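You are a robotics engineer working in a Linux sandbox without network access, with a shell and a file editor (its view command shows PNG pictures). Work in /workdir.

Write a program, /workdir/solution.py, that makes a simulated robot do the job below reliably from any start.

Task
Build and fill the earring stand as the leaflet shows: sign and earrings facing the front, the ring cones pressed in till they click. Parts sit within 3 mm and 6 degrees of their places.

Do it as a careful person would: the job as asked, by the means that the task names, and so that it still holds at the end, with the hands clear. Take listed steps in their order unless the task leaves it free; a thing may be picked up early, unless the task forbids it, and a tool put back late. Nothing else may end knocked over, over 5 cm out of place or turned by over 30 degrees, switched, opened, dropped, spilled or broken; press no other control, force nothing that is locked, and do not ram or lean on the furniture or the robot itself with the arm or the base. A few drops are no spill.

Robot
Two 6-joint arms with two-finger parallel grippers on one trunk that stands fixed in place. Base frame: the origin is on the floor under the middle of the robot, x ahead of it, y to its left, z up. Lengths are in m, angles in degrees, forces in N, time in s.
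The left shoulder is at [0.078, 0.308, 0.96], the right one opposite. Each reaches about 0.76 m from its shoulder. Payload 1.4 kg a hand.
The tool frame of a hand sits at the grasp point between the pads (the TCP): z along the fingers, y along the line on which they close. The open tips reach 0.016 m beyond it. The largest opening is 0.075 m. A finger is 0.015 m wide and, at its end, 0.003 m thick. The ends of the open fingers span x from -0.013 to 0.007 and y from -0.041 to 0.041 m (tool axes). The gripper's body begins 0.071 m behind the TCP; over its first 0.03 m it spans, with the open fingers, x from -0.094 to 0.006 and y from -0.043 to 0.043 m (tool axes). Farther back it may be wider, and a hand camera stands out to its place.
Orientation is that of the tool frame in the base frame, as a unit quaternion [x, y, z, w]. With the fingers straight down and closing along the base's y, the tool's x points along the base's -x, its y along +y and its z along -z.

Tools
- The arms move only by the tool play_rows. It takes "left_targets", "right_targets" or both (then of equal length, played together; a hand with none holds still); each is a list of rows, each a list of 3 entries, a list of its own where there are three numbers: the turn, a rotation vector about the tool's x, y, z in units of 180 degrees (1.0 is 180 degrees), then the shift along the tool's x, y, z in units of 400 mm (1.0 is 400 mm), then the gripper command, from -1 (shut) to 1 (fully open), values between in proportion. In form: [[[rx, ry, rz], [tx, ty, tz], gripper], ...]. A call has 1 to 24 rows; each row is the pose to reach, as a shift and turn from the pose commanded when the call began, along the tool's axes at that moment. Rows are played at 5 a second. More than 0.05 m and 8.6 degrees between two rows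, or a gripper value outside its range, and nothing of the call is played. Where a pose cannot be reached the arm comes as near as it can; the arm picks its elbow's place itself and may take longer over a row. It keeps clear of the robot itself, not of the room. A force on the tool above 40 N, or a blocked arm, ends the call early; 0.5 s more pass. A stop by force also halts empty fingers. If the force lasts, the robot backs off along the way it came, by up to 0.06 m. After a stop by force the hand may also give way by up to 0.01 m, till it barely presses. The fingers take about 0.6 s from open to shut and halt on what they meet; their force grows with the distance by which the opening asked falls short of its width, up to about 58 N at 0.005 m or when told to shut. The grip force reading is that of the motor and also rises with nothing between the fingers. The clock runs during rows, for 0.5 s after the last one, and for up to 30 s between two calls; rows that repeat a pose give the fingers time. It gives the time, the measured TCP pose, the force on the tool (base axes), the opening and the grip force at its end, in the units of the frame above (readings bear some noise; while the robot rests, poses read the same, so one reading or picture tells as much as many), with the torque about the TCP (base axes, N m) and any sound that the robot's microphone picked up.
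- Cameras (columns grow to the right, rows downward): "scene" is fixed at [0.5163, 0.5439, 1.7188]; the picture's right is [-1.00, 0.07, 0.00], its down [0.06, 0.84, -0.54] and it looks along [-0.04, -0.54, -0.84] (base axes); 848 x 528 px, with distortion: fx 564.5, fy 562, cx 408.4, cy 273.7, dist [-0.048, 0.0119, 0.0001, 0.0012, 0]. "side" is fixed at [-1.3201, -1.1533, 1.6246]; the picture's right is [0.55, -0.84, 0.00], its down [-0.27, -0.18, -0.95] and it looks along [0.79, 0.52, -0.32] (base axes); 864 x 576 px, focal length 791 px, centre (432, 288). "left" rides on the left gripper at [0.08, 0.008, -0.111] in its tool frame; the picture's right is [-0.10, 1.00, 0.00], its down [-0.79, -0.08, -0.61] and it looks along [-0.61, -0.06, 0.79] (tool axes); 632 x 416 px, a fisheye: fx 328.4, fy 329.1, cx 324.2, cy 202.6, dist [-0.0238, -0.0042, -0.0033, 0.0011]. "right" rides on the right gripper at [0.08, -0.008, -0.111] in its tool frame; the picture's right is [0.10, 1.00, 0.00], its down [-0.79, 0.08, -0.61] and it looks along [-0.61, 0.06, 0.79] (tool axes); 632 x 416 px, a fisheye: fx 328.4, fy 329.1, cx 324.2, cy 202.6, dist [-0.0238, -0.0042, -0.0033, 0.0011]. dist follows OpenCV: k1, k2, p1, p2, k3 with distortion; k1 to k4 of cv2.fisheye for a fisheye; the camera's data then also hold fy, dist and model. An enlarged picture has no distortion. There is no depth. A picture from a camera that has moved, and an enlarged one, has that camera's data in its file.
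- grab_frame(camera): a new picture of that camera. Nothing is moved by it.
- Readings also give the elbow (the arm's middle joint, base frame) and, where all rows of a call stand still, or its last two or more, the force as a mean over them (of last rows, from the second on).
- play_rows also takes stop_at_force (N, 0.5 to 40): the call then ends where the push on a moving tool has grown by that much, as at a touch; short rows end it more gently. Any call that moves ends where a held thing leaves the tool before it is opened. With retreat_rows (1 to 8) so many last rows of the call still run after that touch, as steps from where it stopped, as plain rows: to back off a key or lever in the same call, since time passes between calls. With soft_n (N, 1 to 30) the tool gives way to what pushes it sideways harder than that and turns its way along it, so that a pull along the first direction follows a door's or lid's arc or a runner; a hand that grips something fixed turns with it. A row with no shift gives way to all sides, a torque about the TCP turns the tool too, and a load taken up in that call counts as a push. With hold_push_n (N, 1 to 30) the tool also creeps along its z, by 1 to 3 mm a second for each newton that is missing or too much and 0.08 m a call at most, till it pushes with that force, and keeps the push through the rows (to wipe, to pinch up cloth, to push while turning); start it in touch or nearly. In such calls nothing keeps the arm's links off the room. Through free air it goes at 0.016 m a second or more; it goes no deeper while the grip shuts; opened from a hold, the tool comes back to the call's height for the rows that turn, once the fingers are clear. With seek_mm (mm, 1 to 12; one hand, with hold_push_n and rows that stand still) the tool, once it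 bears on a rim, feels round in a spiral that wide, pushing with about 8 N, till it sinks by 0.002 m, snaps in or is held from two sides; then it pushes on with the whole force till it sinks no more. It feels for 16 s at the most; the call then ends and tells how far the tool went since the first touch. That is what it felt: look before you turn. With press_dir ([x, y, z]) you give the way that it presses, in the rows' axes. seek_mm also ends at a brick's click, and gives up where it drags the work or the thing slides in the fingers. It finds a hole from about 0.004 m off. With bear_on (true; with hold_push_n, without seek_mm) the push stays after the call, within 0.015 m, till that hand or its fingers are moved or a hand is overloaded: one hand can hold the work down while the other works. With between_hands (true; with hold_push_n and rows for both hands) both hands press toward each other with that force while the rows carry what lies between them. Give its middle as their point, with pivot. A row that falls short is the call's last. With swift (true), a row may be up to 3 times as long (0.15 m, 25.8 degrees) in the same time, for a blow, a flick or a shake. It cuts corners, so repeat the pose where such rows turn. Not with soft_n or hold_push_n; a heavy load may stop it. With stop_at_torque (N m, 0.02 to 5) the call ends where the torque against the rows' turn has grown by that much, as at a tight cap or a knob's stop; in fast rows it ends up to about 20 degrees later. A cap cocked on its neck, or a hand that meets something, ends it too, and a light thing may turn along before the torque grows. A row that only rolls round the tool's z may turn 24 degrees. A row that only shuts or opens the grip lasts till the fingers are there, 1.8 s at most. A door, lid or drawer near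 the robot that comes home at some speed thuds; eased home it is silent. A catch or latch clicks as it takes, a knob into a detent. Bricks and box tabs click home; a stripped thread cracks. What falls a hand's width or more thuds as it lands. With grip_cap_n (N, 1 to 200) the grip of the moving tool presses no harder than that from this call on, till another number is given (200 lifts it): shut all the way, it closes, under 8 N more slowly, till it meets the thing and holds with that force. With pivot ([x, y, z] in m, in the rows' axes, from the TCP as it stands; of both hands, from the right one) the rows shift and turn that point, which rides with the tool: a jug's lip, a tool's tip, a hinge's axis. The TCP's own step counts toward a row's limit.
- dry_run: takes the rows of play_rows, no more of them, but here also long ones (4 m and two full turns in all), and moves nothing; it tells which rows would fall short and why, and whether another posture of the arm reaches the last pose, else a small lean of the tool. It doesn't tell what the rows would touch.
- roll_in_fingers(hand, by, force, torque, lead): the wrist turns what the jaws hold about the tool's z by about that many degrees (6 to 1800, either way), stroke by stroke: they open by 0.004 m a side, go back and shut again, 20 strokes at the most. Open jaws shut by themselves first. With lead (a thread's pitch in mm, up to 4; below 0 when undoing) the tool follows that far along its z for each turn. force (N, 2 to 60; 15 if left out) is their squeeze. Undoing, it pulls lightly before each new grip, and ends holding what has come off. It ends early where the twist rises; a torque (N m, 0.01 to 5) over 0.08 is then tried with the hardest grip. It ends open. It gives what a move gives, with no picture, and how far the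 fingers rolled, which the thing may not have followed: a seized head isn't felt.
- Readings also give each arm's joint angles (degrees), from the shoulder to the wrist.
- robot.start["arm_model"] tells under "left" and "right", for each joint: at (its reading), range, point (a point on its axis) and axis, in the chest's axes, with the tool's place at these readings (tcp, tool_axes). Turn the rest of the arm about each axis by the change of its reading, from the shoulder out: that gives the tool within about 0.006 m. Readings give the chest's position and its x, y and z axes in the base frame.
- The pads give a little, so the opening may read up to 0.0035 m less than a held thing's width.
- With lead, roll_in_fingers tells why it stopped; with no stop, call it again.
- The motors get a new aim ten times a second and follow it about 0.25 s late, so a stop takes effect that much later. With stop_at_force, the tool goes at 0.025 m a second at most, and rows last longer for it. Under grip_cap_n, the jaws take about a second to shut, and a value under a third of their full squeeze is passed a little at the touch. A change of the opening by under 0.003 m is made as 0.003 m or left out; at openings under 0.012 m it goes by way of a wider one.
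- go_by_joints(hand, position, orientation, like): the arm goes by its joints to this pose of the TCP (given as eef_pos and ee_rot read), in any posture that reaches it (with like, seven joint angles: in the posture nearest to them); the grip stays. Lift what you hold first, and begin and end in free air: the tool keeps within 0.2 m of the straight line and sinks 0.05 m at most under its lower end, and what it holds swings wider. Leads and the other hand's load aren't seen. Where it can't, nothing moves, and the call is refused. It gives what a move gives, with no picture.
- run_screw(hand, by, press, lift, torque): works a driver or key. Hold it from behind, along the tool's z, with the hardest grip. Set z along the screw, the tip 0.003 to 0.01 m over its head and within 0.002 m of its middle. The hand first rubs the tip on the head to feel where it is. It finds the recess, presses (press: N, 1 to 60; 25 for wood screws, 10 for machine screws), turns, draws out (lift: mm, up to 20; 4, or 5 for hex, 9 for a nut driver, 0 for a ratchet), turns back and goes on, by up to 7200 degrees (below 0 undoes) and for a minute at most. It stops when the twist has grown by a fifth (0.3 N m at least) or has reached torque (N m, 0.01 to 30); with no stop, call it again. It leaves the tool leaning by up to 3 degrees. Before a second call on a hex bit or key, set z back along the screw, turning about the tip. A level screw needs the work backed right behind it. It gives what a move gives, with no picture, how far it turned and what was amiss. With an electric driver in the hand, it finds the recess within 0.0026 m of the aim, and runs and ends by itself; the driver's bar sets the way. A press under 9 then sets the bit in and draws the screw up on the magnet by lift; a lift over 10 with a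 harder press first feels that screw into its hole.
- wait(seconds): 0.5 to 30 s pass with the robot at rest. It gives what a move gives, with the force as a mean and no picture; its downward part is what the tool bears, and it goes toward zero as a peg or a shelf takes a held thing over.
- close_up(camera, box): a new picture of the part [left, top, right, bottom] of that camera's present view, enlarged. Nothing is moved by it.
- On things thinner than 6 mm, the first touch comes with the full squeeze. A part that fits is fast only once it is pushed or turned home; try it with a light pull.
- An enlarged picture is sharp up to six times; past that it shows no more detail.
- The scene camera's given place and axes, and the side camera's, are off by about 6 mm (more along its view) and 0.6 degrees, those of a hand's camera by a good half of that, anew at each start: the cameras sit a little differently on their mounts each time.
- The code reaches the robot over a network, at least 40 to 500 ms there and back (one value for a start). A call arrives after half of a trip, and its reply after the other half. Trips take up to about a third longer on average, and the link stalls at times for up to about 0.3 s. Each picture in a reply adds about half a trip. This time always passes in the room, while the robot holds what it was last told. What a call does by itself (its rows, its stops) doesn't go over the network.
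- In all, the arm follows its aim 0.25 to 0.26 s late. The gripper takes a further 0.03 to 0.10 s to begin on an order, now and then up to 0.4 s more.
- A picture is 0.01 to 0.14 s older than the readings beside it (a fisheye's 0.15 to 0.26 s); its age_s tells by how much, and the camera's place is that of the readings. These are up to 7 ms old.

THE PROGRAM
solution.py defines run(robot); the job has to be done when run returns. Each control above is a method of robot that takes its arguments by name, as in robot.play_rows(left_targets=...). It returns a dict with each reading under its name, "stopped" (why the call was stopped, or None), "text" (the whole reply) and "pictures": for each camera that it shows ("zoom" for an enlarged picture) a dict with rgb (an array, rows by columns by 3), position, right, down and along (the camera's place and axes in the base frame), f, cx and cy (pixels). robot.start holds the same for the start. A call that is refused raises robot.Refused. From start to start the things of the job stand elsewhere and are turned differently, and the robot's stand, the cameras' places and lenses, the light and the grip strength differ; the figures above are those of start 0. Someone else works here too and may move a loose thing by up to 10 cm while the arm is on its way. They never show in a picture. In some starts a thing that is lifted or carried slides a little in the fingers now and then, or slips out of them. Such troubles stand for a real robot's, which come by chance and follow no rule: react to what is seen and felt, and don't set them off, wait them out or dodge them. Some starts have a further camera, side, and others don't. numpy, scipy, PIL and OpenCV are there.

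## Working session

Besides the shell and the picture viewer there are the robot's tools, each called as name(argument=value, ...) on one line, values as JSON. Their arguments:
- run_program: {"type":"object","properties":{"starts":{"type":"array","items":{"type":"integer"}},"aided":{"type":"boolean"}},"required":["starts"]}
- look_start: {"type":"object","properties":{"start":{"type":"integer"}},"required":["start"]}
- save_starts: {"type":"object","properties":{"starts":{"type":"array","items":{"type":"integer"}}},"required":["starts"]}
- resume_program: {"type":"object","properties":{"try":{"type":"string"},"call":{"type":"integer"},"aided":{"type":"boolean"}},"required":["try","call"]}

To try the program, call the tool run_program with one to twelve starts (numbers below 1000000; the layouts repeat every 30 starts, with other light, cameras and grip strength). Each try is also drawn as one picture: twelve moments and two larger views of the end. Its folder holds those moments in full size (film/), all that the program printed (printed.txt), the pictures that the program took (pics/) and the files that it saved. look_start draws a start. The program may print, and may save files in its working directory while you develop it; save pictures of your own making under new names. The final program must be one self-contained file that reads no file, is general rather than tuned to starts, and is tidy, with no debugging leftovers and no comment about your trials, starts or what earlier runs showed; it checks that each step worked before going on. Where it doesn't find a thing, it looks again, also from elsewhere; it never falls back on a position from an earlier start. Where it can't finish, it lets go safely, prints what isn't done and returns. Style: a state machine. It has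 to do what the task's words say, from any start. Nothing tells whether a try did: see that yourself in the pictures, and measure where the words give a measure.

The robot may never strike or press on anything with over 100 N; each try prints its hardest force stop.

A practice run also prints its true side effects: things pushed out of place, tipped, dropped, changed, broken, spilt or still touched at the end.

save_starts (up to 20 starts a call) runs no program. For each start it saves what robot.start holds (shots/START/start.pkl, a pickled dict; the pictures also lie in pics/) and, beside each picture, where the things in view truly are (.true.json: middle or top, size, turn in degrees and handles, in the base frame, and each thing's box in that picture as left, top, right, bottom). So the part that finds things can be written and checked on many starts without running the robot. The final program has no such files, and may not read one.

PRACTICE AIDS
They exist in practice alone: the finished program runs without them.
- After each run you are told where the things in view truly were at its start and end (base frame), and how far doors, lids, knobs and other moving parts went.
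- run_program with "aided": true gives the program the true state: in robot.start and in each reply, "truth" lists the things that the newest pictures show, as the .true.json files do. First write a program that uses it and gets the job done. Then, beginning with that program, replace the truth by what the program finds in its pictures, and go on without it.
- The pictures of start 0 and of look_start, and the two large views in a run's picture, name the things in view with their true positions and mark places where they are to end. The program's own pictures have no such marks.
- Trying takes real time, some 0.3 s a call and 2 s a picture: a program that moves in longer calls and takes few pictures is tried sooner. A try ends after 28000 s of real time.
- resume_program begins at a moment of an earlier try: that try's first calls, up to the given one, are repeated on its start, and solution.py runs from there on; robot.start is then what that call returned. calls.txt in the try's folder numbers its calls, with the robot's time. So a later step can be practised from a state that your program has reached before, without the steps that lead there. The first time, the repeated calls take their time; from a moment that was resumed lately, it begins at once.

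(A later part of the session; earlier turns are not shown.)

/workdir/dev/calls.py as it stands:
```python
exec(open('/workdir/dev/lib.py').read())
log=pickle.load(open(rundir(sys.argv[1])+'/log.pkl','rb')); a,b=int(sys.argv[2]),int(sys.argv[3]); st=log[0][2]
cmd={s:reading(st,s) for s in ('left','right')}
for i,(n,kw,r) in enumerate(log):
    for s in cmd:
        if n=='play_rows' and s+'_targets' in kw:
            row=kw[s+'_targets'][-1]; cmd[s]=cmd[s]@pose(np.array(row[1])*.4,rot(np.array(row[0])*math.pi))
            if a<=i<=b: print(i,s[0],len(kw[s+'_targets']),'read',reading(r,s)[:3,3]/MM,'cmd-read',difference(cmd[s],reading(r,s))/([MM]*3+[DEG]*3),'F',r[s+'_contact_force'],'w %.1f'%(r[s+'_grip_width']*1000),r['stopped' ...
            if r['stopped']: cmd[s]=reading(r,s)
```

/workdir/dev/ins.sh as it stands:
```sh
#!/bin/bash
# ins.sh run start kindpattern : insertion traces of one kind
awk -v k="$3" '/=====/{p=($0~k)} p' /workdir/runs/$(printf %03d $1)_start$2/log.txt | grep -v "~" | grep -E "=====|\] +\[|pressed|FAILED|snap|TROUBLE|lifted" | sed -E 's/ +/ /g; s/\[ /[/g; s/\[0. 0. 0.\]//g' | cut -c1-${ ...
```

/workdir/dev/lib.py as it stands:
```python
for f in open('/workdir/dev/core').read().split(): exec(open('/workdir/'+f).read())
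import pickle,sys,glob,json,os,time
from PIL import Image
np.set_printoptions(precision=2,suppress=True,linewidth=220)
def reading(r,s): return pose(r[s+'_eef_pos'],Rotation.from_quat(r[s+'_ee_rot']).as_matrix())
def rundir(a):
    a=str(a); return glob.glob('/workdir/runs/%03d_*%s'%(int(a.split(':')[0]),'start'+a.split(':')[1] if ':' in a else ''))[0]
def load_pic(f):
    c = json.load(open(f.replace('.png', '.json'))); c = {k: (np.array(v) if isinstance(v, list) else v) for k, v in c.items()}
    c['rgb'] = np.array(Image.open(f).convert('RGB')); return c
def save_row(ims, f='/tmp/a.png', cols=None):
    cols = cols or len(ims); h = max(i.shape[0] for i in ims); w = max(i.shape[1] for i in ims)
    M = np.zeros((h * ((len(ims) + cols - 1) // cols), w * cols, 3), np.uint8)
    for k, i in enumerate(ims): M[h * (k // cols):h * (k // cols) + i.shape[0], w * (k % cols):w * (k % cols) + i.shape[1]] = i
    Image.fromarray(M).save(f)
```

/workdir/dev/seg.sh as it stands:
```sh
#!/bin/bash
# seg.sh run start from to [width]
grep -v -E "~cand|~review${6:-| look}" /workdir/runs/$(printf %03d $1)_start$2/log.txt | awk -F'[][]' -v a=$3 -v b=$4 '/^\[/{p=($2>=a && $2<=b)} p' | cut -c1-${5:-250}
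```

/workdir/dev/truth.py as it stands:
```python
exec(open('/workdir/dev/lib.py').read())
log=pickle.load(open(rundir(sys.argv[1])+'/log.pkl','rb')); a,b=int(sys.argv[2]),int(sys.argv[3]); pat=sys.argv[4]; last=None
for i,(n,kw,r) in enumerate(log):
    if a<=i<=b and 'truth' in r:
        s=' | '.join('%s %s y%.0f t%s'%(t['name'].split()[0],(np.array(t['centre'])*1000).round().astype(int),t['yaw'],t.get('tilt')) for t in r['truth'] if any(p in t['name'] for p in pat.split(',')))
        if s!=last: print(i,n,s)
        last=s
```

run_program(starts=[61,67,70,80,81,92,94,95,96,102,107,118], aided=true)

```text
start 61: the program ran to its end; ended at 1497 s after 871 calls; force stops 0; side effects: none; picture: runs/028_start61/film.png
truly, at the start (base frame, m): stepped cheek middle [0.538, 0.19, 0.843], turned -90.0 degrees; stepped cheek middle [0.538, 0.245, 0.843], turned -90.0 degrees; slotted card rail middle [0.328, 0.007, 0.763], turned -90.0 degrees; slotted card rail middle [0.375, 0.0, 0.763], turned -90.0 degrees; slotted card rail middle [0.385, -0.265, 0.763], turned -90.0 degrees; earring sign middle [0.525, 0.355, 0.777], turned 0.0 degrees; red earring card middle [0.472, -0.339, 0.783], turned -90.0 degrees; blue earring card middle [0.472, -0.267, 0.783], turned -90.0 degrees; green earring card middle [0.472, -0.195, 0.783], turned -90.0 degrees; green earring card middle [0.527, -0.195, 0.783], turned -90.0 degrees; red earring card middle [0.527, -0.339, 0.783], turned -90.0 degrees; blue earring card middle [0.527, -0.267, 0.783], turned -90.0 degrees; blue earring card middle [0.582, -0.267, 0.783], turned -90.0 degrees; green earring card middle [0.582, -0.195, 0.783], turned -90.0 degrees; red earring card middle [0.582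, -0.339, 0.783], turned -90.0 degrees; ring cone middle [0.505, 0.3, 0.787], turned -90.0 degrees
truly, at the end (base frame, m): stepped cheek middle [0.442, -0.082, 0.847], turned -90.0 degrees; stepped cheek middle [0.441, 0.114, 0.847], turned -90.0 degrees; slotted card rail middle [0.389, 0.015, 0.794], turned -90.0 degrees; slotted card rail middle [0.465, 0.015, 0.85], turned -90.0 degrees; slotted card rail middle [0.427, 0.015, 0.822], turned -90.0 degrees; earring sign middle [0.498, 0.016, 0.928], turned -90.0 degrees; red earring card middle [0.461, -0.047, 0.878], turned -90.0 degrees; blue earring card middle [0.461, 0.077, 0.878], turned -90.0 degrees; green earring card middle [0.461, 0.015, 0.878], turned -90.0 degrees; green earring card middle [0.423, 0.077, 0.85], turned -90.0 degrees; red earring card middle [0.423, 0.015, 0.85], turned -90.0 degrees; blue earring card middle [0.423, -0.047, 0.85], turned -90.0 degrees; blue earring card middle [0.385, 0.015, 0.822], turned -90.0 degrees; green earring card middle [0.388, -0.048, 0.822], turned -90.0 degrees; red earring card middle [0.388, 0.076, 0.822], turned -90.0 degrees; ring cone middle [0.348, -0.07, 0.792], turned -90.0 degrees
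The earring stand is built and filled.

start 67: the program ran to its end; ended at 1526 s after 896 calls; force stops 0; side effects: none; picture: runs/028_start67/film.png
truly, at the start (base frame, m): stepped cheek middle [0.538, 0.09, 0.843], turned -90.0 degrees; stepped cheek middle [0.538, 0.145, 0.843], turned -90.0 degrees; slotted card rail middle [0.542, 0.294, 0.763], turned 1.0 degrees; slotted card rail middle [0.375, -0.1, 0.763], turned -90.0 degrees; slotted card rail middle [0.414, -0.424, 0.763], turned 78.0 degrees; earring sign middle [0.525, 0.255, 0.777], turned 0.0 degrees; red earring card middle [0.472, -0.439, 0.783], turned -90.0 degrees; blue earring card middle [0.472, -0.367, 0.783], turned -90.0 degrees; green earring card middle [0.472, -0.295, 0.783], turned -90.0 degrees; green earring card middle [0.527, -0.295, 0.783], turned -90.0 degrees; red earring card middle [0.527, -0.439, 0.783], turned -90.0 degrees; blue earring card middle [0.527, -0.367, 0.783], turned -90.0 degrees; blue earring card middle [0.582, -0.367, 0.783], turned -90.0 degrees; green earring card middle [0.582, -0.295, 0.783], turned -90.0 degrees; red earring card middle [0.582, -0.439, 0.783], turned -90.0 degrees; ring cone middle [0.505, 0.2, 0.787], turned -90.0 degrees
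truly, at the end (base frame, m): stepped cheek middle [0.444, -0.168, 0.847], turned -90.0 degrees; stepped cheek middle [0.444, 0.028, 0.847], turned -90.0 degrees; slotted card rail middle [0.392, -0.071, 0.794], turned -90.0 degrees; slotted card rail middle [0.468, -0.071, 0.85], turned -90.0 degrees; slotted card rail middle [0.43, -0.071, 0.822], turned -90.0 degrees; earring sign middle [0.5, -0.07, 0.928], turned -90.0 degrees; red earring card middle [0.464, -0.132, 0.878], turned -90.0 degrees; blue earring card middle [0.464, -0.009, 0.878], turned -90.0 degrees; green earring card middle [0.464, -0.071, 0.878], turned -90.0 degrees; green earring card middle [0.426, -0.009, 0.85], turned -90.0 degrees; red earring card middle [0.426, -0.071, 0.85], turned -90.0 degrees; blue earring card middle [0.426, -0.133, 0.85], turned -90.0 degrees; blue earring card middle [0.388, -0.071, 0.822], turned -90.0 degrees; green earring card middle [0.388, -0.133, 0.822], turned -90.0 degrees; red earring card middle [0.388, -0.009, 0.822], turned -90.0 degrees; ring cone middle [0.351, -0.155, 0.792], turned -91.0 degrees
park: the right arm fell short: stopped in row 12 (right hand): the held thing left the tool; the commanded pose is now the measured one
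fetch: the card has slid in the fingers
The earring stand is built and filled.

start 70: the program ran to its end; ended at 1860 s after 934 calls; force stops 0; side effects: none; picture: runs/028_start70/film.png
truly, at the start (base frame, m): stepped cheek middle [0.538, 0.29, 0.843], turned -90.0 degrees; stepped cheek middle [0.538, 0.345, 0.843], turned -90.0 degrees; slotted card rail middle [0.294, 0.352, 0.748], turned -90.0 degrees; slotted card rail middle [0.352, 0.066, 0.763], turned -90.0 degrees; slotted card rail middle [0.385, -0.165, 0.763], turned -90.0 degrees; earring sign middle [0.525, 0.455, 0.777], turned 0.0 degrees; red earring card middle [0.472, -0.239, 0.783], turned -90.0 degrees; blue earring card middle [0.472, -0.167, 0.783], turned -90.0 degrees; green earring card middle [0.472, -0.095, 0.783], turned -90.0 degrees; green earring card middle [0.527, -0.095, 0.783], turned -90.0 degrees; red earring card middle [0.527, -0.239, 0.783], turned -90.0 degrees; blue earring card middle [0.527, -0.167, 0.783], turned -90.0 degrees; blue earring card middle [0.582, -0.167, 0.783], turned -90.0 degrees; green earring card middle [0.582, -0.095, 0.783], turned -90.0 degrees; red earring card middle [0.582, -0.239, 0.783], turned -90.0 degrees; ring cone middle [0.505, 0.4, 0.787], turned -90.0 degrees
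truly, at the end (base frame, m): stepped cheek middle [0.44, -0.009, 0.847], turned -90.0 degrees; stepped cheek middle [0.439, 0.187, 0.847], turned -90.0 degrees; slotted card rail middle [0.387, 0.089, 0.794], turned 90.0 degrees; slotted card rail middle [0.462, 0.089, 0.85], turned -90.0 degrees; slotted card rail middle [0.425, 0.088, 0.822], turned -90.0 degrees; earring sign middle [0.496, 0.089, 0.928], turned -90.0 degrees; red earring card middle [0.459, 0.026, 0.878], turned -90.0 degrees; blue earring card middle [0.458, 0.15, 0.878], turned -90.0 degrees; green earring card middle [0.459, 0.089, 0.878], turned -90.0 degrees; green earring card middle [0.421, 0.151, 0.85], turned -90.0 degrees; red earring card middle [0.421, 0.088, 0.85], turned -90.0 degrees; blue earring card middle [0.422, 0.026, 0.85], turned -90.0 degrees; blue earring card middle [0.383, 0.088, 0.822], turned -90.0 degrees; green earring card middle [0.384, 0.026, 0.822], turned -90.0 degrees; red earring card middle [0.378, -0.256, 0.755], turned -90.0 degrees; ring cone middle [0.505, 0.4, 0.787], turned -90.0 degrees
hand_over: the left arm fell short: stopped in row 8 (left hand): the held thing left the tool; the commanded pose is now the measured one
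fit_in: the card has slid in the fingers
hand_over: the card sits badly in the hand
hand_over: the card sits badly in the hand
hand_over: the card sits badly in the hand
hand_over: the card sits badly in the hand
hand_over: the card sits badly in the hand
Not done: red card of the bottom row, right ring cone, left ring cone.

start 80: the program ran to its end; ended at 1551 s after 887 calls; force stops 0; side effects: none; picture: runs/028_start80/film.png
truly, at the start (base frame, m): stepped cheek middle [0.538, 0.09, 0.843], turned -90.0 degrees; stepped cheek middle [0.538, 0.145, 0.843], turned -90.0 degrees; slotted card rail middle [0.37, 0.165, 0.763], turned -90.0 degrees; slotted card rail middle [0.354, -0.15, 0.763], turned -118.0 degrees; slotted card rail middle [0.43, -0.502, 0.763], turned 98.0 degrees; earring sign middle [0.525, 0.255, 0.777], turned 0.0 degrees; red earring card middle [0.472, -0.439, 0.783], turned -90.0 degrees; blue earring card middle [0.472, -0.367, 0.783], turned -90.0 degrees; green earring card middle [0.472, -0.295, 0.783], turned -90.0 degrees; green earring card middle [0.527, -0.295, 0.783], turned -90.0 degrees; red earring card middle [0.527, -0.439, 0.783], turned -90.0 degrees; blue earring card middle [0.527, -0.367, 0.783], turned -90.0 degrees; blue earring card middle [0.582, -0.367, 0.783], turned -90.0 degrees; green earring card middle [0.582, -0.295, 0.783], turned -90.0 degrees; red earring card middle [0.582, -0.439, 0.783], turned -90.0 degrees; ring cone middle [0.505, 0.2, 0.787], turned -90.0 degrees
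truly, at the end (base frame, m): stepped cheek middle [0.449, -0.165, 0.847], turned -90.0 degrees; stepped cheek middle [0.448, 0.031, 0.847], turned -90.0 degrees; slotted card rail middle [0.472, -0.067, 0.85], turned -90.0 degrees; slotted card rail middle [0.434, -0.068, 0.822], turned 90.0 degrees; slotted card rail middle [0.396, -0.068, 0.794], turned -90.0 degrees; earring sign middle [0.505, -0.066, 0.928], turned -90.0 degrees; red earring card middle [0.469, -0.129, 0.878], turned -90.0 degrees; blue earring card middle [0.468, -0.005, 0.878], turned -90.0 degrees; green earring card middle [0.469, -0.068, 0.878], turned -90.0 degrees; green earring card middle [0.43, -0.006, 0.85], turned -90.0 degrees; red earring card middle [0.431, -0.068, 0.85], turned -90.0 degrees; blue earring card middle [0.431, -0.13, 0.85], turned -90.0 degrees; blue earring card middle [0.393, -0.068, 0.822], turned -90.0 degrees; green earring card middle [0.393, -0.13, 0.822], turned -90.0 degrees; red earring card middle [0.392, -0.006, 0.822], turned -90.0 degrees; ring cone middle [0.356, -0.153, 0.792], turned -90.0 degrees
The earring stand is built and filled.

start 81: the program ran to its end; ended at 1680 s after 823 calls; force stops 0; side effects: none; picture: runs/028_start81/film.png
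truly, at the start (base frame, m): stepped cheek middle [0.538, 0.19, 0.843], turned -90.0 degrees; stepped cheek middle [0.538, 0.245, 0.843], turned -90.0 degrees; slotted card rail middle [0.37, 0.265, 0.763], turned -90.0 degrees; slotted card rail middle [0.375, 0.0, 0.763], turned -90.0 degrees; slotted card rail middle [0.405, -0.426, 0.748], turned -175.0 degrees; earring sign middle [0.525, 0.355, 0.777], turned 0.0 degrees; red earring card middle [0.472, -0.339, 0.783], turned -90.0 degrees; blue earring card middle [0.472, -0.267, 0.783], turned -90.0 degrees; green earring card middle [0.472, -0.195, 0.783], turned -90.0 degrees; green earring card middle [0.527, -0.195, 0.783], turned -90.0 degrees; red earring card middle [0.527, -0.339, 0.783], turned -90.0 degrees; blue earring card middle [0.527, -0.267, 0.783], turned -90.0 degrees; blue earring card middle [0.582, -0.267, 0.783], turned -90.0 degrees; green earring card middle [0.582, -0.195, 0.783], turned -90.0 degrees; red earring card middle [0.582, -0.339, 0.783], turned -90.0 degrees; ring cone middle [0.505, 0.3, 0.787], turned -90.0 degrees
truly, at the end (base frame, m): stepped cheek middle [0.442, -0.085, 0.847], turned -90.0 degrees; stepped cheek middle [0.442, 0.111, 0.847], turned -90.0 degrees; slotted card rail middle [0.427, 0.013, 0.825], turned -90.0 degrees; slotted card rail middle [0.465, 0.013, 0.85], turned -90.0 degrees; slotted card rail middle [0.388, 0.013, 0.794], turned -90.0 degrees; earring sign middle [0.498, 0.013, 0.928], turned -90.0 degrees; red earring card middle [0.461, -0.049, 0.878], turned -90.0 degrees; blue earring card middle [0.461, 0.076, 0.878], turned -90.0 degrees; green earring card middle [0.461, 0.013, 0.878], turned -90.0 degrees; green earring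 card middle [0.357, -0.36, 0.755], turned -90.0 degrees; red earring card middle [0.431, 0.013, 0.853], turned -90.0 degrees; blue earring card middle [0.431, -0.049, 0.852], turned -90.0 degrees; blue earring card middle [0.582, -0.267, 0.783], turned -90.0 degrees; green earring card middle [0.582, -0.195, 0.783], turned -90.0 degrees; red earring card middle [0.582, -0.339, 0.783], turned -90.0 degrees; ring cone middle [0.505, 0.3, 0.787], turned -90.0 degrees
fit_in: the base is not where it was
survey: a base is not found
survey: a base is not found
survey: a base is not found
survey: a base is not found
survey: a base is not found
Not done: right cheek, left cheek, top rail, middle rail, bottom rail, sign, red card of the top row, green card of the top row, blue card of the top row, blue card of the middle row, red card of the middle row, green card of the middle row, green card of the bottom row, blue card of the bottom row, red card of the bottom row, right ring cone, left ring cone.

start 92: the program ran to its end; ended at 1500 s after 828 calls; force stops 0; side effects: none; picture: runs/028_start92/film.png
truly, at the start (base frame, m): stepped cheek middle [0.538, 0.29, 0.843], turned -90.0 degrees; stepped cheek middle [0.538, 0.345, 0.843], turned -90.0 degrees; slotted card rail middle [0.37, 0.365, 0.763], turned -90.0 degrees; slotted card rail middle [0.348, 0.118, 0.763], turned 105.0 degrees; slotted card rail middle [0.381, -0.235, 0.763], turned -102.0 degrees; earring sign middle [0.525, 0.455, 0.777], turned 0.0 degrees; red earring card middle [0.472, -0.239, 0.783], turned -90.0 degrees; blue earring card middle [0.472, -0.167, 0.783], turned -90.0 degrees; green earring card middle [0.472, -0.095, 0.783], turned -90.0 degrees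; green earring card middle [0.527, -0.095, 0.783], turned -90.0 degrees; red earring card middle [0.527, -0.239, 0.783], turned -90.0 degrees; blue earring card middle [0.527, -0.167, 0.783], turned -90.0 degrees; blue earring card middle [0.582, -0.167, 0.783], turned -90.0 degrees; green earring card middle [0.582, -0.095, 0.783], turned -90.0 degrees; red earring card middle [0.582, -0.239, 0.783], turned -90.0 degrees; ring cone middle [0.505, 0.4, 0.787], turned -90.0 degrees
truly, at the end (base frame, m): stepped cheek middle [0.442, -0.01, 0.847], turned -90.0 degrees; stepped cheek middle [0.441, 0.186, 0.847], turned -90.0 degrees; slotted card rail middle [0.427, 0.088, 0.822], turned -90.0 degrees; slotted card rail middle [0.465, 0.088, 0.85], turned 90.0 degrees; slotted card rail middle [0.389, 0.087, 0.794], turned -89.0 degrees; earring sign middle [0.497, 0.089, 0.928], turned -90.0 degrees; red earring card middle [0.461, 0.026, 0.878], turned -90.0 degrees; blue earring card middle [0.461, 0.149, 0.878], turned -90.0 degrees; green earring card middle [0.461, 0.088, 0.878], turned -90.0 degrees; green earring card middle [0.422, 0.151, 0.85], turned -90.0 degrees; red earring card middle [0.423, 0.088, 0.85], turned -90.0 degrees; blue earring card middle [0.424, 0.026, 0.85], turned -90.0 degrees; blue earring card middle [0.385, 0.087, 0.822], turned -89.0 degrees; green earring card middle [0.385, 0.025, 0.822], turned -89.0 degrees; red earring card middle [0.384, 0.149, 0.822], turned -89.0 degrees; ring cone middle [0.349, 0.003, 0.792], turned -89.0 degrees
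The earring stand is built and filled.

start 94: the program ran to its end; ended at 1393 s after 808 calls; force stops 0; side effects: none; picture: runs/028_start94/film.png
truly, at the start (base frame, m): stepped cheek middle [0.438, 0.14, 0.843], turned -90.0 degrees; stepped cheek middle [0.438, 0.195, 0.843], turned -90.0 degrees; slotted card rail middle [0.225, 0.243, 0.763], turned 74.0 degrees; slotted card rail middle [0.275, -0.05, 0.763], turned -90.0 degrees; slotted card rail middle [0.279, -0.337, 0.763], turned 85.0 degrees; earring sign middle [0.425, 0.305, 0.777], turned 0.0 degrees; red earring card middle [0.372, -0.389, 0.783], turned -90.0 degrees; blue earring card middle [0.372, -0.317, 0.783], turned -90.0 degrees; green earring card middle [0.372, -0.245, 0.783], turned -90.0 degrees; green earring card middle [0.427, -0.245, 0.783], turned -90.0 degrees; red earring card middle [0.427, -0.389, 0.783], turned -90.0 degrees; blue earring card middle [0.427, -0.317, 0.783], turned -90.0 degrees; blue earring card middle [0.482, -0.317, 0.783], turned -90.0 degrees; green earring card middle [0.482, -0.245, 0.783], turned -90.0 degrees; red earring card middle [0.482, -0.389, 0.783], turned -90.0 degrees; ring cone middle [0.405, 0.25, 0.787], turned -90.0 degrees
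truly, at the end (base frame, m): stepped cheek middle [0.45, -0.148, 0.847], turned -90.0 degrees; stepped cheek middle [0.449, 0.048, 0.847], turned -90.0 degrees; slotted card rail middle [0.397, -0.051, 0.794], turned 90.0 degrees; slotted card rail middle [0.472, -0.05, 0.85], turned -90.0 degrees; slotted card rail middle [0.435, -0.051, 0.822], turned -90.0 degrees; earring sign middle [0.505, -0.05, 0.928], turned -90.0 degrees; red earring card middle [0.469, -0.112, 0.878], turned -90.0 degrees; blue earring card middle [0.469, 0.012, 0.878], turned -90.0 degrees; green earring card middle [0.469, -0.05, 0.878], turned -90.0 degrees; green earring card middle [0.431, 0.011, 0.85], turned -90.0 degrees; red earring card middle [0.431, -0.051, 0.85], turned -90.0 degrees; blue earring card middle [0.431, -0.113, 0.85], turned -90.0 degrees; blue earring card middle [0.393, -0.051, 0.822], turned -90.0 degrees; green earring card middle [0.393, -0.113, 0.822], turned -90.0 degrees; red earring card middle [0.393, 0.011, 0.822], turned -90.0 degrees; ring cone middle [0.356, -0.135, 0.792], turned -91.0 degrees
The earring stand is built and filled.

start 95: the program ran to its end; ended at 1508 s after 902 calls; force stops 0; side effects: none; picture: runs/028_start95/film.png
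truly, at the start (base frame, m): stepped cheek middle [0.538, 0.09, 0.843], turned -90.0 degrees; stepped cheek middle [0.538, 0.145, 0.843], turned -90.0 degrees; slotted card rail middle [0.37, 0.165, 0.763], turned -90.0 degrees; slotted card rail middle [0.375, -0.1, 0.763], turned -90.0 degrees; slotted card rail middle [0.385, -0.365, 0.763], turned -90.0 degrees; earring sign middle [0.525, 0.255, 0.777], turned 0.0 degrees; red earring card middle [0.472, -0.439, 0.783], turned -90.0 degrees; blue earring card middle [0.472, -0.367, 0.783], turned -90.0 degrees; green earring card middle [0.472, -0.295, 0.783], turned -90.0 degrees; green earring card middle [0.527, -0.295, 0.783], turned -90.0 degrees; red earring card middle [0.527, -0.439, 0.783], turned -90.0 degrees; blue earring card middle [0.527, -0.367, 0.783], turned -90.0 degrees; blue earring card middle [0.582, -0.367, 0.783], turned -90.0 degrees; green earring card middle [0.582, -0.295, 0.783], turned -90.0 degrees; red earring card middle [0.582, -0.439, 0.783], turned -90.0 degrees; ring cone middle [0.505, 0.2, 0.787], turned -90.0 degrees
truly, at the end (base frame, m): stepped cheek middle [0.446, -0.166, 0.847], turned -89.0 degrees; stepped cheek middle [0.445, 0.03, 0.847], turned -89.0 degrees; slotted card rail middle [0.431, -0.068, 0.822], turned -90.0 degrees; slotted card rail middle [0.469, -0.068, 0.85], turned -90.0 degrees; slotted card rail middle [0.393, -0.069, 0.794], turned -90.0 degrees; earring sign middle [0.501, -0.067, 0.928], turned -90.0 degrees; red earring card middle [0.466, -0.13, 0.878], turned -90.0 degrees; blue earring card middle [0.465, -0.006, 0.878], turned -90.0 degrees; green earring card middle [0.465, -0.068, 0.878], turned -90.0 degrees; green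 earring card middle [0.427, -0.007, 0.85], turned -90.0 degrees; red earring card middle [0.427, -0.069, 0.85], turned -90.0 degrees; blue earring card middle [0.428, -0.13, 0.85], turned -90.0 degrees; blue earring card middle [0.389, -0.069, 0.822], turned -90.0 degrees; green earring card middle [0.392, -0.13, 0.822], turned -90.0 degrees; red earring card middle [0.391, -0.007, 0.822], turned -90.0 degrees; ring cone middle [0.353, -0.154, 0.792], turned -90.0 degrees
park: the left arm fell short: stopped in row 11 (left hand): the held thing left the tool; the commanded pose is now the measured one
fit_in: the card has slid in the fingers
The earring stand is built and filled.

start 96: the program ran to its end; ended at 1631 s after 860 calls; force stops 0; side effects: none; picture: runs/028_start96/film.png
truly, at the start (base frame, m): stepped cheek middle [0.538, 0.29, 0.843], turned -90.0 degrees; stepped cheek middle [0.538, 0.345, 0.843], turned -90.0 degrees; slotted card rail middle [0.328, 0.362, 0.763], turned 84.0 degrees; slotted card rail middle [0.375, 0.1, 0.763], turned -90.0 degrees; slotted card rail middle [0.398, -0.217, 0.763], turned 69.0 degrees; earring sign middle [0.525, 0.455, 0.777], turned 0.0 degrees; red earring card middle [0.472, -0.239, 0.783], turned -90.0 degrees; blue earring card middle [0.472, -0.167, 0.783], turned -90.0 degrees; green earring card middle [0.472, -0.095, 0.783], turned -90.0 degrees; green earring card middle [0.527, -0.095, 0.783], turned -90.0 degrees; red earring card middle [0.527, -0.239, 0.783], turned -90.0 degrees; blue earring card middle [0.527, -0.167, 0.783], turned -90.0 degrees; blue earring card middle [0.582, -0.167, 0.783], turned -90.0 degrees; green earring card middle [0.582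, -0.095, 0.783], turned -90.0 degrees; red earring card middle [0.582, -0.239, 0.783], turned -90.0 degrees; ring cone middle [0.505, 0.4, 0.787], turned -90.0 degrees
truly, at the end (base frame, m): stepped cheek middle [0.449, -0.01, 0.847], turned -90.0 degrees; stepped cheek middle [0.449, 0.186, 0.847], turned -90.0 degrees; slotted card rail middle [0.396, 0.088, 0.794], turned -90.0 degrees; slotted card rail middle [0.472, 0.088, 0.85], turned 90.0 degrees; slotted card rail middle [0.434, 0.088, 0.822], turned 90.0 degrees; earring sign middle [0.504, 0.088, 0.928], turned -90.0 degrees; red earring card middle [0.468, 0.026, 0.878], turned -90.0 degrees; blue earring card middle [0.468, 0.151, 0.878], turned -90.0 degrees; green earring card middle [0.468, 0.088, 0.878], turned -90.0 degrees; green earring card middle [0.43, 0.15, 0.85], turned -90.0 degrees; red earring card middle [0.43, 0.087, 0.85], turned -90.0 degrees; blue earring card middle [0.43, 0.026, 0.85], turned -90.0 degrees; blue earring card middle [0.392, 0.087, 0.822], turned -90.0 degrees; green earring card middle [0.395, 0.025, 0.822], turned -90.0 degrees; red earring card middle [0.392, 0.149, 0.822], turned -90.0 degrees; ring cone middle [0.355, 0.003, 0.792], turned -90.0 degrees
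The earring stand is built and filled.

start 102: the program ran to its end; ended at 1485 s after 876 calls; force stops 0; side effects: none; picture: runs/028_start102/film.png
truly, at the start (base frame, m): stepped cheek middle [0.538, 0.19, 0.843], turned -90.0 degrees; stepped cheek middle [0.538, 0.245, 0.843], turned -90.0 degrees; slotted card rail middle [0.369, 0.24, 0.763], turned -134.0 degrees; slotted card rail middle [0.375, 0.0, 0.763], turned -90.0 degrees; slotted card rail middle [0.385, -0.265, 0.763], turned -90.0 degrees; earring sign middle [0.525, 0.355, 0.777], turned 0.0 degrees; red earring card middle [0.472, -0.339, 0.783], turned -90.0 degrees; blue earring card middle [0.472, -0.267, 0.783], turned -90.0 degrees; green earring card middle [0.472, -0.195, 0.783], turned -90.0 degrees; green earring card middle [0.527, -0.195, 0.783], turned -90.0 degrees; red earring card middle [0.527, -0.339, 0.783], turned -90.0 degrees; blue earring card middle [0.527, -0.267, 0.783], turned -90.0 degrees; blue earring card middle [0.582, -0.267, 0.783], turned -90.0 degrees; green earring card middle [0.582, -0.195, 0.783], turned -90.0 degrees; red earring card middle [0.582, -0.339, 0.783], turned -90.0 degrees; ring cone middle [0.505, 0.3, 0.787], turned -90.0 degrees
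truly, at the end (base frame, m): stepped cheek middle [0.453, -0.087, 0.847], turned -90.0 degrees; stepped cheek middle [0.455, 0.109, 0.847], turned -90.0 degrees; slotted card rail middle [0.401, 0.011, 0.794], turned 90.0 degrees; slotted card rail middle [0.477, 0.011, 0.85], turned -91.0 degrees; slotted card rail middle [0.439, 0.011, 0.822], turned -90.0 degrees; earring sign middle [0.51, 0.011, 0.928], turned -91.0 degrees; red earring card middle [0.473, -0.052, 0.878], turned -91.0 degrees; blue earring card middle [0.474, 0.072, 0.878], turned -91.0 degrees; green earring card middle [0.473, 0.01, 0.878], turned -91.0 degrees; green earring card middle [0.435, 0.072, 0.85], turned -90.0 degrees; red earring card middle [0.435, 0.011, 0.85], turned -90.0 degrees; blue earring card middle [0.434, -0.051, 0.85], turned -90.0 degrees; blue earring card middle [0.398, 0.011, 0.822], turned -90.0 degrees; green earring card middle [0.397, -0.051, 0.822], turned -90.0 degrees; red earring card middle [0.398, 0.073, 0.822], turned -90.0 degrees; ring cone middle [0.36, -0.073, 0.792], turned -91.0 degrees
The earring stand is built and filled.

start 107: the program ran to its end; ended at 1586 s after 889 calls; force stops 0; side effects: none; picture: runs/028_start107/film.png
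truly, at the start (base frame, m): stepped cheek middle [0.538, 0.19, 0.843], turned -90.0 degrees; stepped cheek middle [0.538, 0.245, 0.843], turned -90.0 degrees; slotted card rail middle [0.326, 0.102, 0.763], turned -92.0 degrees; slotted card rail middle [0.375, 0.0, 0.763], turned -90.0 degrees; slotted card rail middle [0.385, -0.265, 0.763], turned -90.0 degrees; earring sign middle [0.525, 0.355, 0.777], turned 0.0 degrees; red earring card middle [0.472, -0.339, 0.783], turned -90.0 degrees; blue earring card middle [0.472, -0.267, 0.783], turned -90.0 degrees; green earring card middle [0.472, -0.195, 0.783], turned -90.0 degrees; green earring card middle [0.527, -0.195, 0.783], turned -90.0 degrees; red earring card middle [0.527, -0.339, 0.783], turned -90.0 degrees; blue earring card middle [0.527, -0.267, 0.783], turned -90.0 degrees; blue earring card middle [0.582, -0.267, 0.783], turned -90.0 degrees; green earring card middle [0.582, -0.195, 0.783], turned -90.0 degrees; red earring card middle [0.582, -0.339, 0.783], turned -90.0 degrees; ring cone middle [0.505, 0.3, 0.787], turned -90.0 degrees
truly, at the end (base frame, m): stepped cheek middle [0.447, -0.076, 0.847], turned -90.0 degrees; stepped cheek middle [0.446, 0.12, 0.847], turned -90.0 degrees; slotted card rail middle [0.432, 0.022, 0.822], turned 90.0 degrees; slotted card rail middle [0.469, 0.022, 0.85], turned -90.0 degrees; slotted card rail middle [0.394, 0.021, 0.794], turned -90.0 degrees; earring sign middle [0.503, 0.023, 0.928], turned -90.0 degrees; red earring card middle [0.466, -0.04, 0.878], turned -90.0 degrees; blue earring card middle [0.465, 0.084, 0.878], turned -90.0 degrees; green earring card middle [0.466, 0.022, 0.878], turned -90.0 degrees; green earring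 card middle [0.428, 0.084, 0.85], turned -90.0 degrees; red earring card middle [0.428, 0.021, 0.85], turned -90.0 degrees; blue earring card middle [0.428, -0.04, 0.85], turned -90.0 degrees; blue earring card middle [0.39, 0.021, 0.822], turned -90.0 degrees; green earring card middle [0.39, -0.041, 0.822], turned -90.0 degrees; red earring card middle [0.39, 0.083, 0.822], turned -90.0 degrees; ring cone middle [0.353, -0.063, 0.792], turned -89.0 degrees
park: the right arm fell short: stopped in row 9 (right hand): the held thing left the tool; the commanded pose is now the measured one
fetch: the rail lies otherwise than it did
The earring stand is built and filled.

start 118: the program ran to its end; ended at 1032 s after 633 calls; force stops 0; side effects: none; picture: runs/028_start118/film.png
truly, at the start (base frame, m): stepped cheek middle [0.538, 0.14, 0.843], turned -90.0 degrees; stepped cheek middle [0.538, 0.195, 0.843], turned -90.0 degrees; slotted card rail middle [0.337, 0.252, 0.763], turned 64.0 degrees; slotted card rail middle [0.35, -0.149, 0.763], turned 86.0 degrees; slotted card rail middle [0.397, -0.355, 0.763], turned 85.0 degrees; earring sign middle [0.525, 0.305, 0.777], turned 0.0 degrees; red earring card middle [0.472, -0.389, 0.783], turned -90.0 degrees; blue earring card middle [0.472, -0.317, 0.783], turned -90.0 degrees; green earring card middle [0.472, -0.245, 0.783], turned -90.0 degrees; green earring card middle [0.527, -0.245, 0.783], turned -90.0 degrees; red earring card middle [0.527, -0.389, 0.783], turned -90.0 degrees; blue earring card middle [0.527, -0.317, 0.783], turned -90.0 degrees; blue earring card middle [0.582, -0.317, 0.783], turned -90.0 degrees; green earring card middle [0.582, -0.245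, 0.783], turned -90.0 degrees; red earring card middle [0.582, -0.389, 0.783], turned -90.0 degrees; ring cone middle [0.505, 0.25, 0.787], turned -90.0 degrees
truly, at the end (base frame, m): stepped cheek middle [0.441, -0.114, 0.847], turned -89.0 degrees; stepped cheek middle [0.439, 0.082, 0.847], turned -90.0 degrees; slotted card rail middle [0.387, -0.017, 0.794], turned -89.0 degrees; slotted card rail middle [0.463, -0.017, 0.85], turned -89.0 degrees; slotted card rail middle [0.425, -0.017, 0.822], turned -89.0 degrees; earring sign middle [0.496, -0.016, 0.928], turned -89.0 degrees; red earring card middle [0.472, -0.389, 0.783], turned -90.0 degrees; blue earring card middle [0.472, -0.317, 0.783], turned -90.0 degrees; green earring card middle [0.472, -0.245, 0.783], turned -90.0 degrees; green earring card middle [0.527, -0.245, 0.783], turned -90.0 degrees; red earring card middle [0.527, -0.389, 0.783], turned -90.0 degrees; blue earring card middle [0.527, -0.317, 0.783], turned -90.0 degrees; blue earring card middle [0.582, -0.317, 0.783], turned -90.0 degrees; green earring card middle [0.582, -0.245, 0.783], turned -90.0 degrees; red earring card middle [0.582, -0.389, 0.783], turned -90.0 degrees; ring cone middle [0.505, 0.25, 0.787], turned -90.0 degrees
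fit_in: the sign does not sit well
fit_in: the sign does not sit well
fit_in: the sign does not sit well
fit_in: the sign does not sit well
fit_in: the sign does not sit well
fit_in: the sign does not sit well
Not done: sign, red card of the top row, green card of the top row, blue card of the top row, blue card of the middle row, red card of the middle row, green card of the middle row, green card of the bottom row, blue card of the bottom row, red card of the bottom row, right ring cone, left ring cone.
```

```bash
cd /workdir; for s in 67 95 107 70; do n=$(grep "left the tool" runs/028_start$s/log.txt | head -1 | sed -E 's/^\[([0-9]+)\].*/\1/'); echo "S$s $n"; dev/seg.sh 28 $s $((n-14)) $n 140 | grep -v TROUBLE; python3 dev/calls.py 28:$s $((n-7)) $n | cut -c1-130; python3 dev/truth.py 28:$s $((n-7)) $((n+1)) rail | sed 's/slotted//g'| cut -c1-150; done
```

```text
S67 34
[23]       ~nearby 116 rail 89.70 [ 375. -100.  762.] [ -1.  -0. 180.] 
[26]    hover [-1.   1.6  3.7] [-0.  -0.5  0.2]
[28]    grip 15.2 [ 1.4  0.1 -1.9] [0.2 0.3 0. ]
[30]    lifted [ 2.5  0.  10.3] [-0.   0.  -0.1]
27 r 9 read [376.3 -91.5 777.1] cmd-read [-1.05 -1.87 -2.05 -0.09  0.31 -0.19] F [-0.9, -0.1, 0.7] w 27.7  
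28 r 4 read [375.9 -91.6 776.6] cmd-read [-0.65 -1.77 -1.55 -0.09  0.16 -0.22] F [-1.1, 0.4, 0.1] w 15.2  
29 r 3 read [377.6 -91.4 777. ] cmd-read [ 3.73  1.48  1.5   0.79 -0.47 -0.1 ] F [0.1, 0.4, 0.5] w 15.2  
30 r 6 read [378.2 -91.3 786.7] cmd-read [ 2.87  1.69  4.64  0.88 -0.57 -0.02] F [-0.4, 0.6, -0.7] w 15.2  
31 r 4 read [377.7 -92.  797.8] cmd-read [ 3.14  2.64  5.4   1.01 -0.64 -0.09] F [-0.2, -0.1, -0.9] w 15.2  
34 r 24 read [ 375.5 -107.1  871.2] cmd-read [ -12.72 -114.97    2.86   -7.2     9.46  -75.49] F [0.3, -0.1, 0.4] w 0.0 stopped in
27 play_rows  [542 294 763] y1 t0 |  [ 375 -100  763] y-90 t0 |  [ 414 -424  763] y78 t0
28 play_rows  [542 294 763] y1 t0 |  [ 376 -100  763] y-90 t0 |  [ 414 -424  763] y78 t0
29 play_rows  [542 294 763] y1 t0 |  [ 377 -100  763] y-90 t0 |  [ 414 -424  763] y78 t0
30 play_rows  [542 294 763] y1 t0 |  [ 378 -100  772] y-90 t0 |  [ 414 -424  763] y78 t0
31 play_rows  [542 294 763] y1 t0 |  [ 377 -100  783] y-90 t0 |  [ 414 -424  763] y78 t0
34 play_rows  [542 294 763] y1 t0 |  [ 373 -104  763] y-92 t0 |  [ 414 -424  763] y78 t0
S95 61
[47]       ~nearby 56 rail 93.31 [367. 157. 762.] [-0. -0.  0.] 
[50]    hover [-0.1 -2.2  1.2] [ 0.1 -0.3 -0.1]
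[53]    hover [0.8 1.5 0.8] [ 0.   0.4 -0.1]
[55]    grip 15.3 [-0.2  0.4  0.9] [-0.2 -0.   0.3]
[57]    lifted [ 0.9  0.2 10.7] [-0.2 -0.2  0. ]
54 l 9 read [370.5 164.8 774. ] cmd-read [-0.98  0.29 -3.8   0.01  0.22  0.01] F [0.5, 0.8, 0.0] w 28.4  
55 l 4 read [370.  164.9 772.9] cmd-read [-0.48  0.19 -2.7   0.01  0.03 -0.12] F [-0.3, -0.1, 2.5] w 15.3  
56 l 3 read [370.3 164.9 773.3] cmd-read [ 3.64 -1.75  1.96 -0.68 -0.88  0.16] F [0.0, -0.7, -0.4] w 15.3  
57 l 6 read [370.8 165.2 783.8] cmd-read [ 3.1  -2.1   4.69 -0.53 -0.72  0.11] F [0.4, -0.7, -1.6] w 15.3  
58 l 4 read [371.1 164.6 797.2] cmd-read [ 2.76 -1.53  3.5  -0.54 -0.56  0.07] F [0.5, 0.3, -0.7] w 15.3  
61 l 24 read [382.7 197.9 873.5] cmd-read [ 38.08 129.98 -20.07   0.52  -0.51  73.01] F [1.8, -0.8, 0.2] w 0.0 stopped in row 11 (
54 play_rows  [370 165 763] y-90 t0 |  [ 338 -351  763] y-90 t0 |  [ 385 -365  763] y-90 t0
57 play_rows  [370 165 774] y-90 t0 |  [ 338 -351  763] y-90 t0 |  [ 385 -365  763] y-90 t0
58 play_rows  [371 164 787] y-90 t0 |  [ 338 -351  763] y-90 t0 |  [ 385 -365  763] y-90 t0
61 play_rows  [371 174 763] y-82 t0 |  [ 338 -351  763] y-90 t0 |  [ 385 -365  763] y-90 t0
S107 34
[23]       ~nearby 120 rail 108.09 [372.  -4. 762.] [-0. -1. -0.] 
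[26]    hover [-0.   1.   3.1] [-0.1 -0.3  0.1]
[28]    grip 15.2 [ 1.3 -0.4  0. ] [ 0.4 -0.   0. ]
[30]    lifted [1.7 0.5 9.8] [ 0.3 -0.5 -0.2]
27 r 9 read [375.3   4.7 778.7] cmd-read [-1.58 -1.03 -3.23  0.08  0.57  0.01] F [-0.4, 0.4, -0.1] w 27.8  
28 r 4 read [374.8   4.6 778.2] cmd-read [-1.08 -0.93 -2.73 -0.16  0.33 -0.04] F [-0.1, -0.2, 1.4] w 15.2  
29 r 3 read [375.6   4.8 778.8] cmd-read [ 4.    3.11  3.78  1.21 -0.49  0.15] F [0.9, 0.3, -0.3] w 15.2  
30 r 6 read [376.2   5.  788.1] cmd-read [ 3.2   2.9   7.55  1.   -0.27  0.2 ] F [0.1, -0.1, 0.5] w 15.2  
31 r 4 read [376.    4.4 800.4] cmd-read [ 3.17  3.53  7.31  1.09 -0.36  0.2 ] F [-2.8, -1.3, 0.1] w 15.2  
34 r 16 read [ 387.5 -125.6  838.4] cmd-read [ -48.37 -125.47  -11.58    0.65    0.24    0.05] F [-2.2, -0.3, -0.1] w 0.0 stopped 
27 play_rows  [326 102 763] y-92 t0 |  [375   0 763] y-90 t0 |  [ 385 -265  763] y-90 t0
28 play_rows  [326 102 763] y-92 t0 |  [377   0 763] y-90 t1 |  [ 385 -265  763] y-90 t0
30 play_rows  [326 102 763] y-92 t0 |  [378   1 772] y-90 t1 |  [ 385 -265  763] y-90 t0
31 play_rows  [326 102 763] y-92 t0 |  [378   0 785] y-90 t1 |  [ 385 -265  763] y-90 t0
34 play_rows  [326 102 763] y-92 t0 |  [388 -75 776] y-89 t7 |  [ 385 -265  763] y-90 t0
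S70 327
[313]       ~nearby 42 rail 56.82 [299. 360. 747.] [-127.    1.  126.] 
[316]    hover [2.4 0.3 0.6] [ 0.6 -1.8  0.2]
[319]    hover [-1.1  0.2  0. ] [0.3 0.  0.1]
[321]    grip 21.1 [-1.  -0.5 -0.5] [-0.1 -0.  -0. ]
[323]    lifted [ 0.9  0.5 11.2] [-0.1 -0.1  0.2]
320 l 9 read [289.4 426.8 759.7] cmd-read [-0.58 -0.43 -1.4  -0.28  0.07 -0.02] F [0.0, 0.0, 0.1] w 34.3  
321 l 4 read [289.4 426.5 759.6] cmd-read [-0.58 -0.13 -1.3  -0.28  0.07 -0.02] F [1.2, 0.2, 0.0] w 21.1  
322 l 3 read [289.6 426.6 759.8] cmd-read [ 1.23  0.42  0.39 -0.12 -0.32 -0.03] F [0.4, -0.6, -0.6] w 21.1  
323 l 6 read [289.8 426.9 770.5] cmd-read [ 0.78  0.07  2.5  -0.12 -0.44 -0.23] F [0.3, -0.4, -2.6] w 21.1  
324 l 4 read [289.4 426.7 782. ] cmd-read [ 1.03  0.26  2.83 -0.02 -0.36 -0.24] F [0.4, -0.2, -2.1] w 21.1  
327 l 24 read [288.3 426.3 839.1] cmd-read [ 56.23 -47.77 166.66   4.97  -4.76 -37.62] F [-0.4, 0.0, -1.2] w 0.0 stopped in row 8 
320 play_rows  [294 352 748] y-90 t90 |  [463  88 850] y-90 t0 |  [424  88 822] y-90 t0
322 play_rows  [295 352 748] y-90 t90 |  [463  88 850] y-90 t0 |  [424  88 822] y-90 t0
323 play_rows  [294 352 759] y-90 t90 |  [463  88 850] y-90 t0 |  [424  88 822] y-90 t0
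324 play_rows  [294 352 770] y-90 t90 |  [463  88 850] y-90 t0 |  [424  88 822] y-90 t0
327 play_rows  [292 358 748] y-90 t90 |  [463  88 850] y-90 t0 |  [424  88 822] y-90 t0
```

```bash
cd /workdir; n=$(grep "card has slid" runs/028_start70/log.txt | head -1 | sed -E 's/^\[([0-9]+)\].*/\1/'); dev/seg.sh 28 70 $((n-22)) $((n+1)) 200; python3 dev/truth.py 28:70 $((n-12)) $((n+1)) red | awk -F'|' '{print substr($1,1,4),$NF}'; echo; n=$(grep "base is not" runs/028_start81/log.txt | head -1 | sed -E 's/^\[([0-9]+)\].*/\1/'); dev/seg.sh 28 81 $((n-50)) $((n+1)) 220 " "| grep -v "look.*card 0.[5-9].*base 0.[6-9]" | tail -32; echo; dev/ins.sh 28 118 sign 330 | head -12; grep "sits sign" runs/028_start118/log.txt
```

```text
[811]       ~hand  18.38 [-1. -0. 20.] [-0.  0. -0.] 0.51/127 ev 11
[817]       ~hand  19.08 [-8. -0. 16.] [ 0. 41.  0.] 0.57/127 ev 16
[822]       ~hand  18.34 [ 2.  0. 35.] [-0.  6. -0.] 0.52/124 ev 12
[822]    hover [-2.4 -1.2  5.6] [ 0.3  3.4 -0.5]
[827]       ~hand  14.31 [-11.   0.  15.] [-0. 38. -0.] 0.50/131 ev 10
[827]    hover [-2.8 -1.  -3.6] [-0.1  1.1  0.1]
[832]       ~hand  24.18 [-6.  0. 13.] [ 0. 32. -0.] 0.45/131 ev 5
[832]    TROUBLE the card has slid in the fingers [0. 0. 0.] [0. 0. 0.]
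[832]    TROUBLE the card sits badly in the hand [0. 0. 0.] [0. 0. 0.]
820   red [379 149 823] y-90 t13
823   red [378 149 817] y-89 t12
828   red [378 150 820] y-89 t12

[638]    [-2.8  0.5  7.9] [-1.5 -0.   6.2] [-0.8 -0.3  5.3] [-0.1 -0.2  5. ] [4.  1.4 3.6] [3.7 1.2 2.5]
      pressed [3.5 0.2 3.2] [ 0.4 -0.5  0.1]
[638]    FAILED [0. 0. 0.] [0. 0. 0.]
[645]    hover [-0.8 -0.2 -0.8] [-0.1  0.7  0. ]
[656]    [-3.8  1.  10.9] [-2.2  0.2 10.7] [ 0.5 -0.5  7.7] [ 1.7 -1.1  5.2] [5.1 1.  3.5] [4.1 1.5 3.2]
      pressed [ 4.4 -0.5  3.8] [ 0.5 -1.8  0. ]
[656]    FAILED [0. 0. 0.] [0. 0. 0.]
[663]    hover [-0.2  0.4  0.3] [-0.3  0.2 -0.2]
[674]    [-2.3  0.2 10.5] [-1.7 -0.1 10.3] [ 1.2 -0.6 10. ] [ 2.  -1.5  6.5] [7.4 0.2 4. ] [6.9 1.  3.6]
      pressed [ 7.3 -0.7  4.2] [ 0.2 -2.3 -0.5]
[674]    FAILED [0. 0. 0.] [0. 0. 0.]
[680]      look133 r 0.38/1309 cam 3.5 0.3 card 0.65/141 moved 1.0 0.3 base 0.24/851 moved 1.0 0.3 cheek 0.34/28 moved 0.2 0.5 cheek 0.25/119 moved 0.3 1.4 rail 0.16/314 moved 0.2 0.4 2.6s
[680]    TROUBLE the base is not where it was [0. 0. 0.] [0. 0. 0.]

[340] ===== fit_in sign left [0. -0.83 -0.56] [492.3 -27.9 907.3] [0. 45. 36.]
[347] hover [2.2 -1.7 4.2] [-0.9 -0.3 0.1]
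[350] hover [-0.7 0.6 -1.9] [0.2 0.1 -0.2]
[352] grip 4.1 [-0.6 0.9 -0.4] [0.1 -0.1 -0.2]
[354] lifted [6.7 0.2 40.5] [-0.1 -2.2 0.2]
[364] hover [-1.2 -0.2 -3. ] [-0.1 0.2 -0. ]
[385] [3.1 -2.7 29.1] [1.5 -3.1 28.9] [0.1 -4.4 29.1] [-3.8 -4.3 28.8] [-2.1 -7.6 17.9] [-0.5 1.3 17.9] [0.6 5.1 17.4] [1.3 10. 16. ] [1.7 12.6 15.6] [1.7 14.6 15.7] [1.6 17.8 15.5] [2. 19.5 15.1] [2.1 20.6 14.8] [3. 27.2 7.1] [1.9 19.3 2.3] [2.6 5.2 1.7]
 pressed [4.5 3.9 4.3] [0.1 -1.2 -0.1]
[390] sits sign [4. 1. -0.2] [-0.2 0.8 0.1]
[390] TROUBLE the sign does not sit well  
[390] ===== fit_in sign left [0. -0.83 -0.56] [492.3 -31.6 907.4] [0. 45. 36.]
[396] hover [-1.7 -0.4 0.1] [-0.3 -0.2 0.3]
[390]    sits sign [ 4.   1.  -0.2] [-0.2  0.8  0.1]
[436]    sits sign [4.3 2.2 0.1] [-0.2  0.8  0.1]
[482]    sits sign [4.6 2.  0.3] [-0.2  1.1  0.1]
[528]    sits sign [4.8 2.6 0.2] [-0.1  1.  -0.1]
[579]    sits sign [ 4.4  0.9 -0.1] [-0.3  0.7  0.2]
[629]    sits sign [5.8 2.5 0.2] [-0.2 -0.7  0.1]
```

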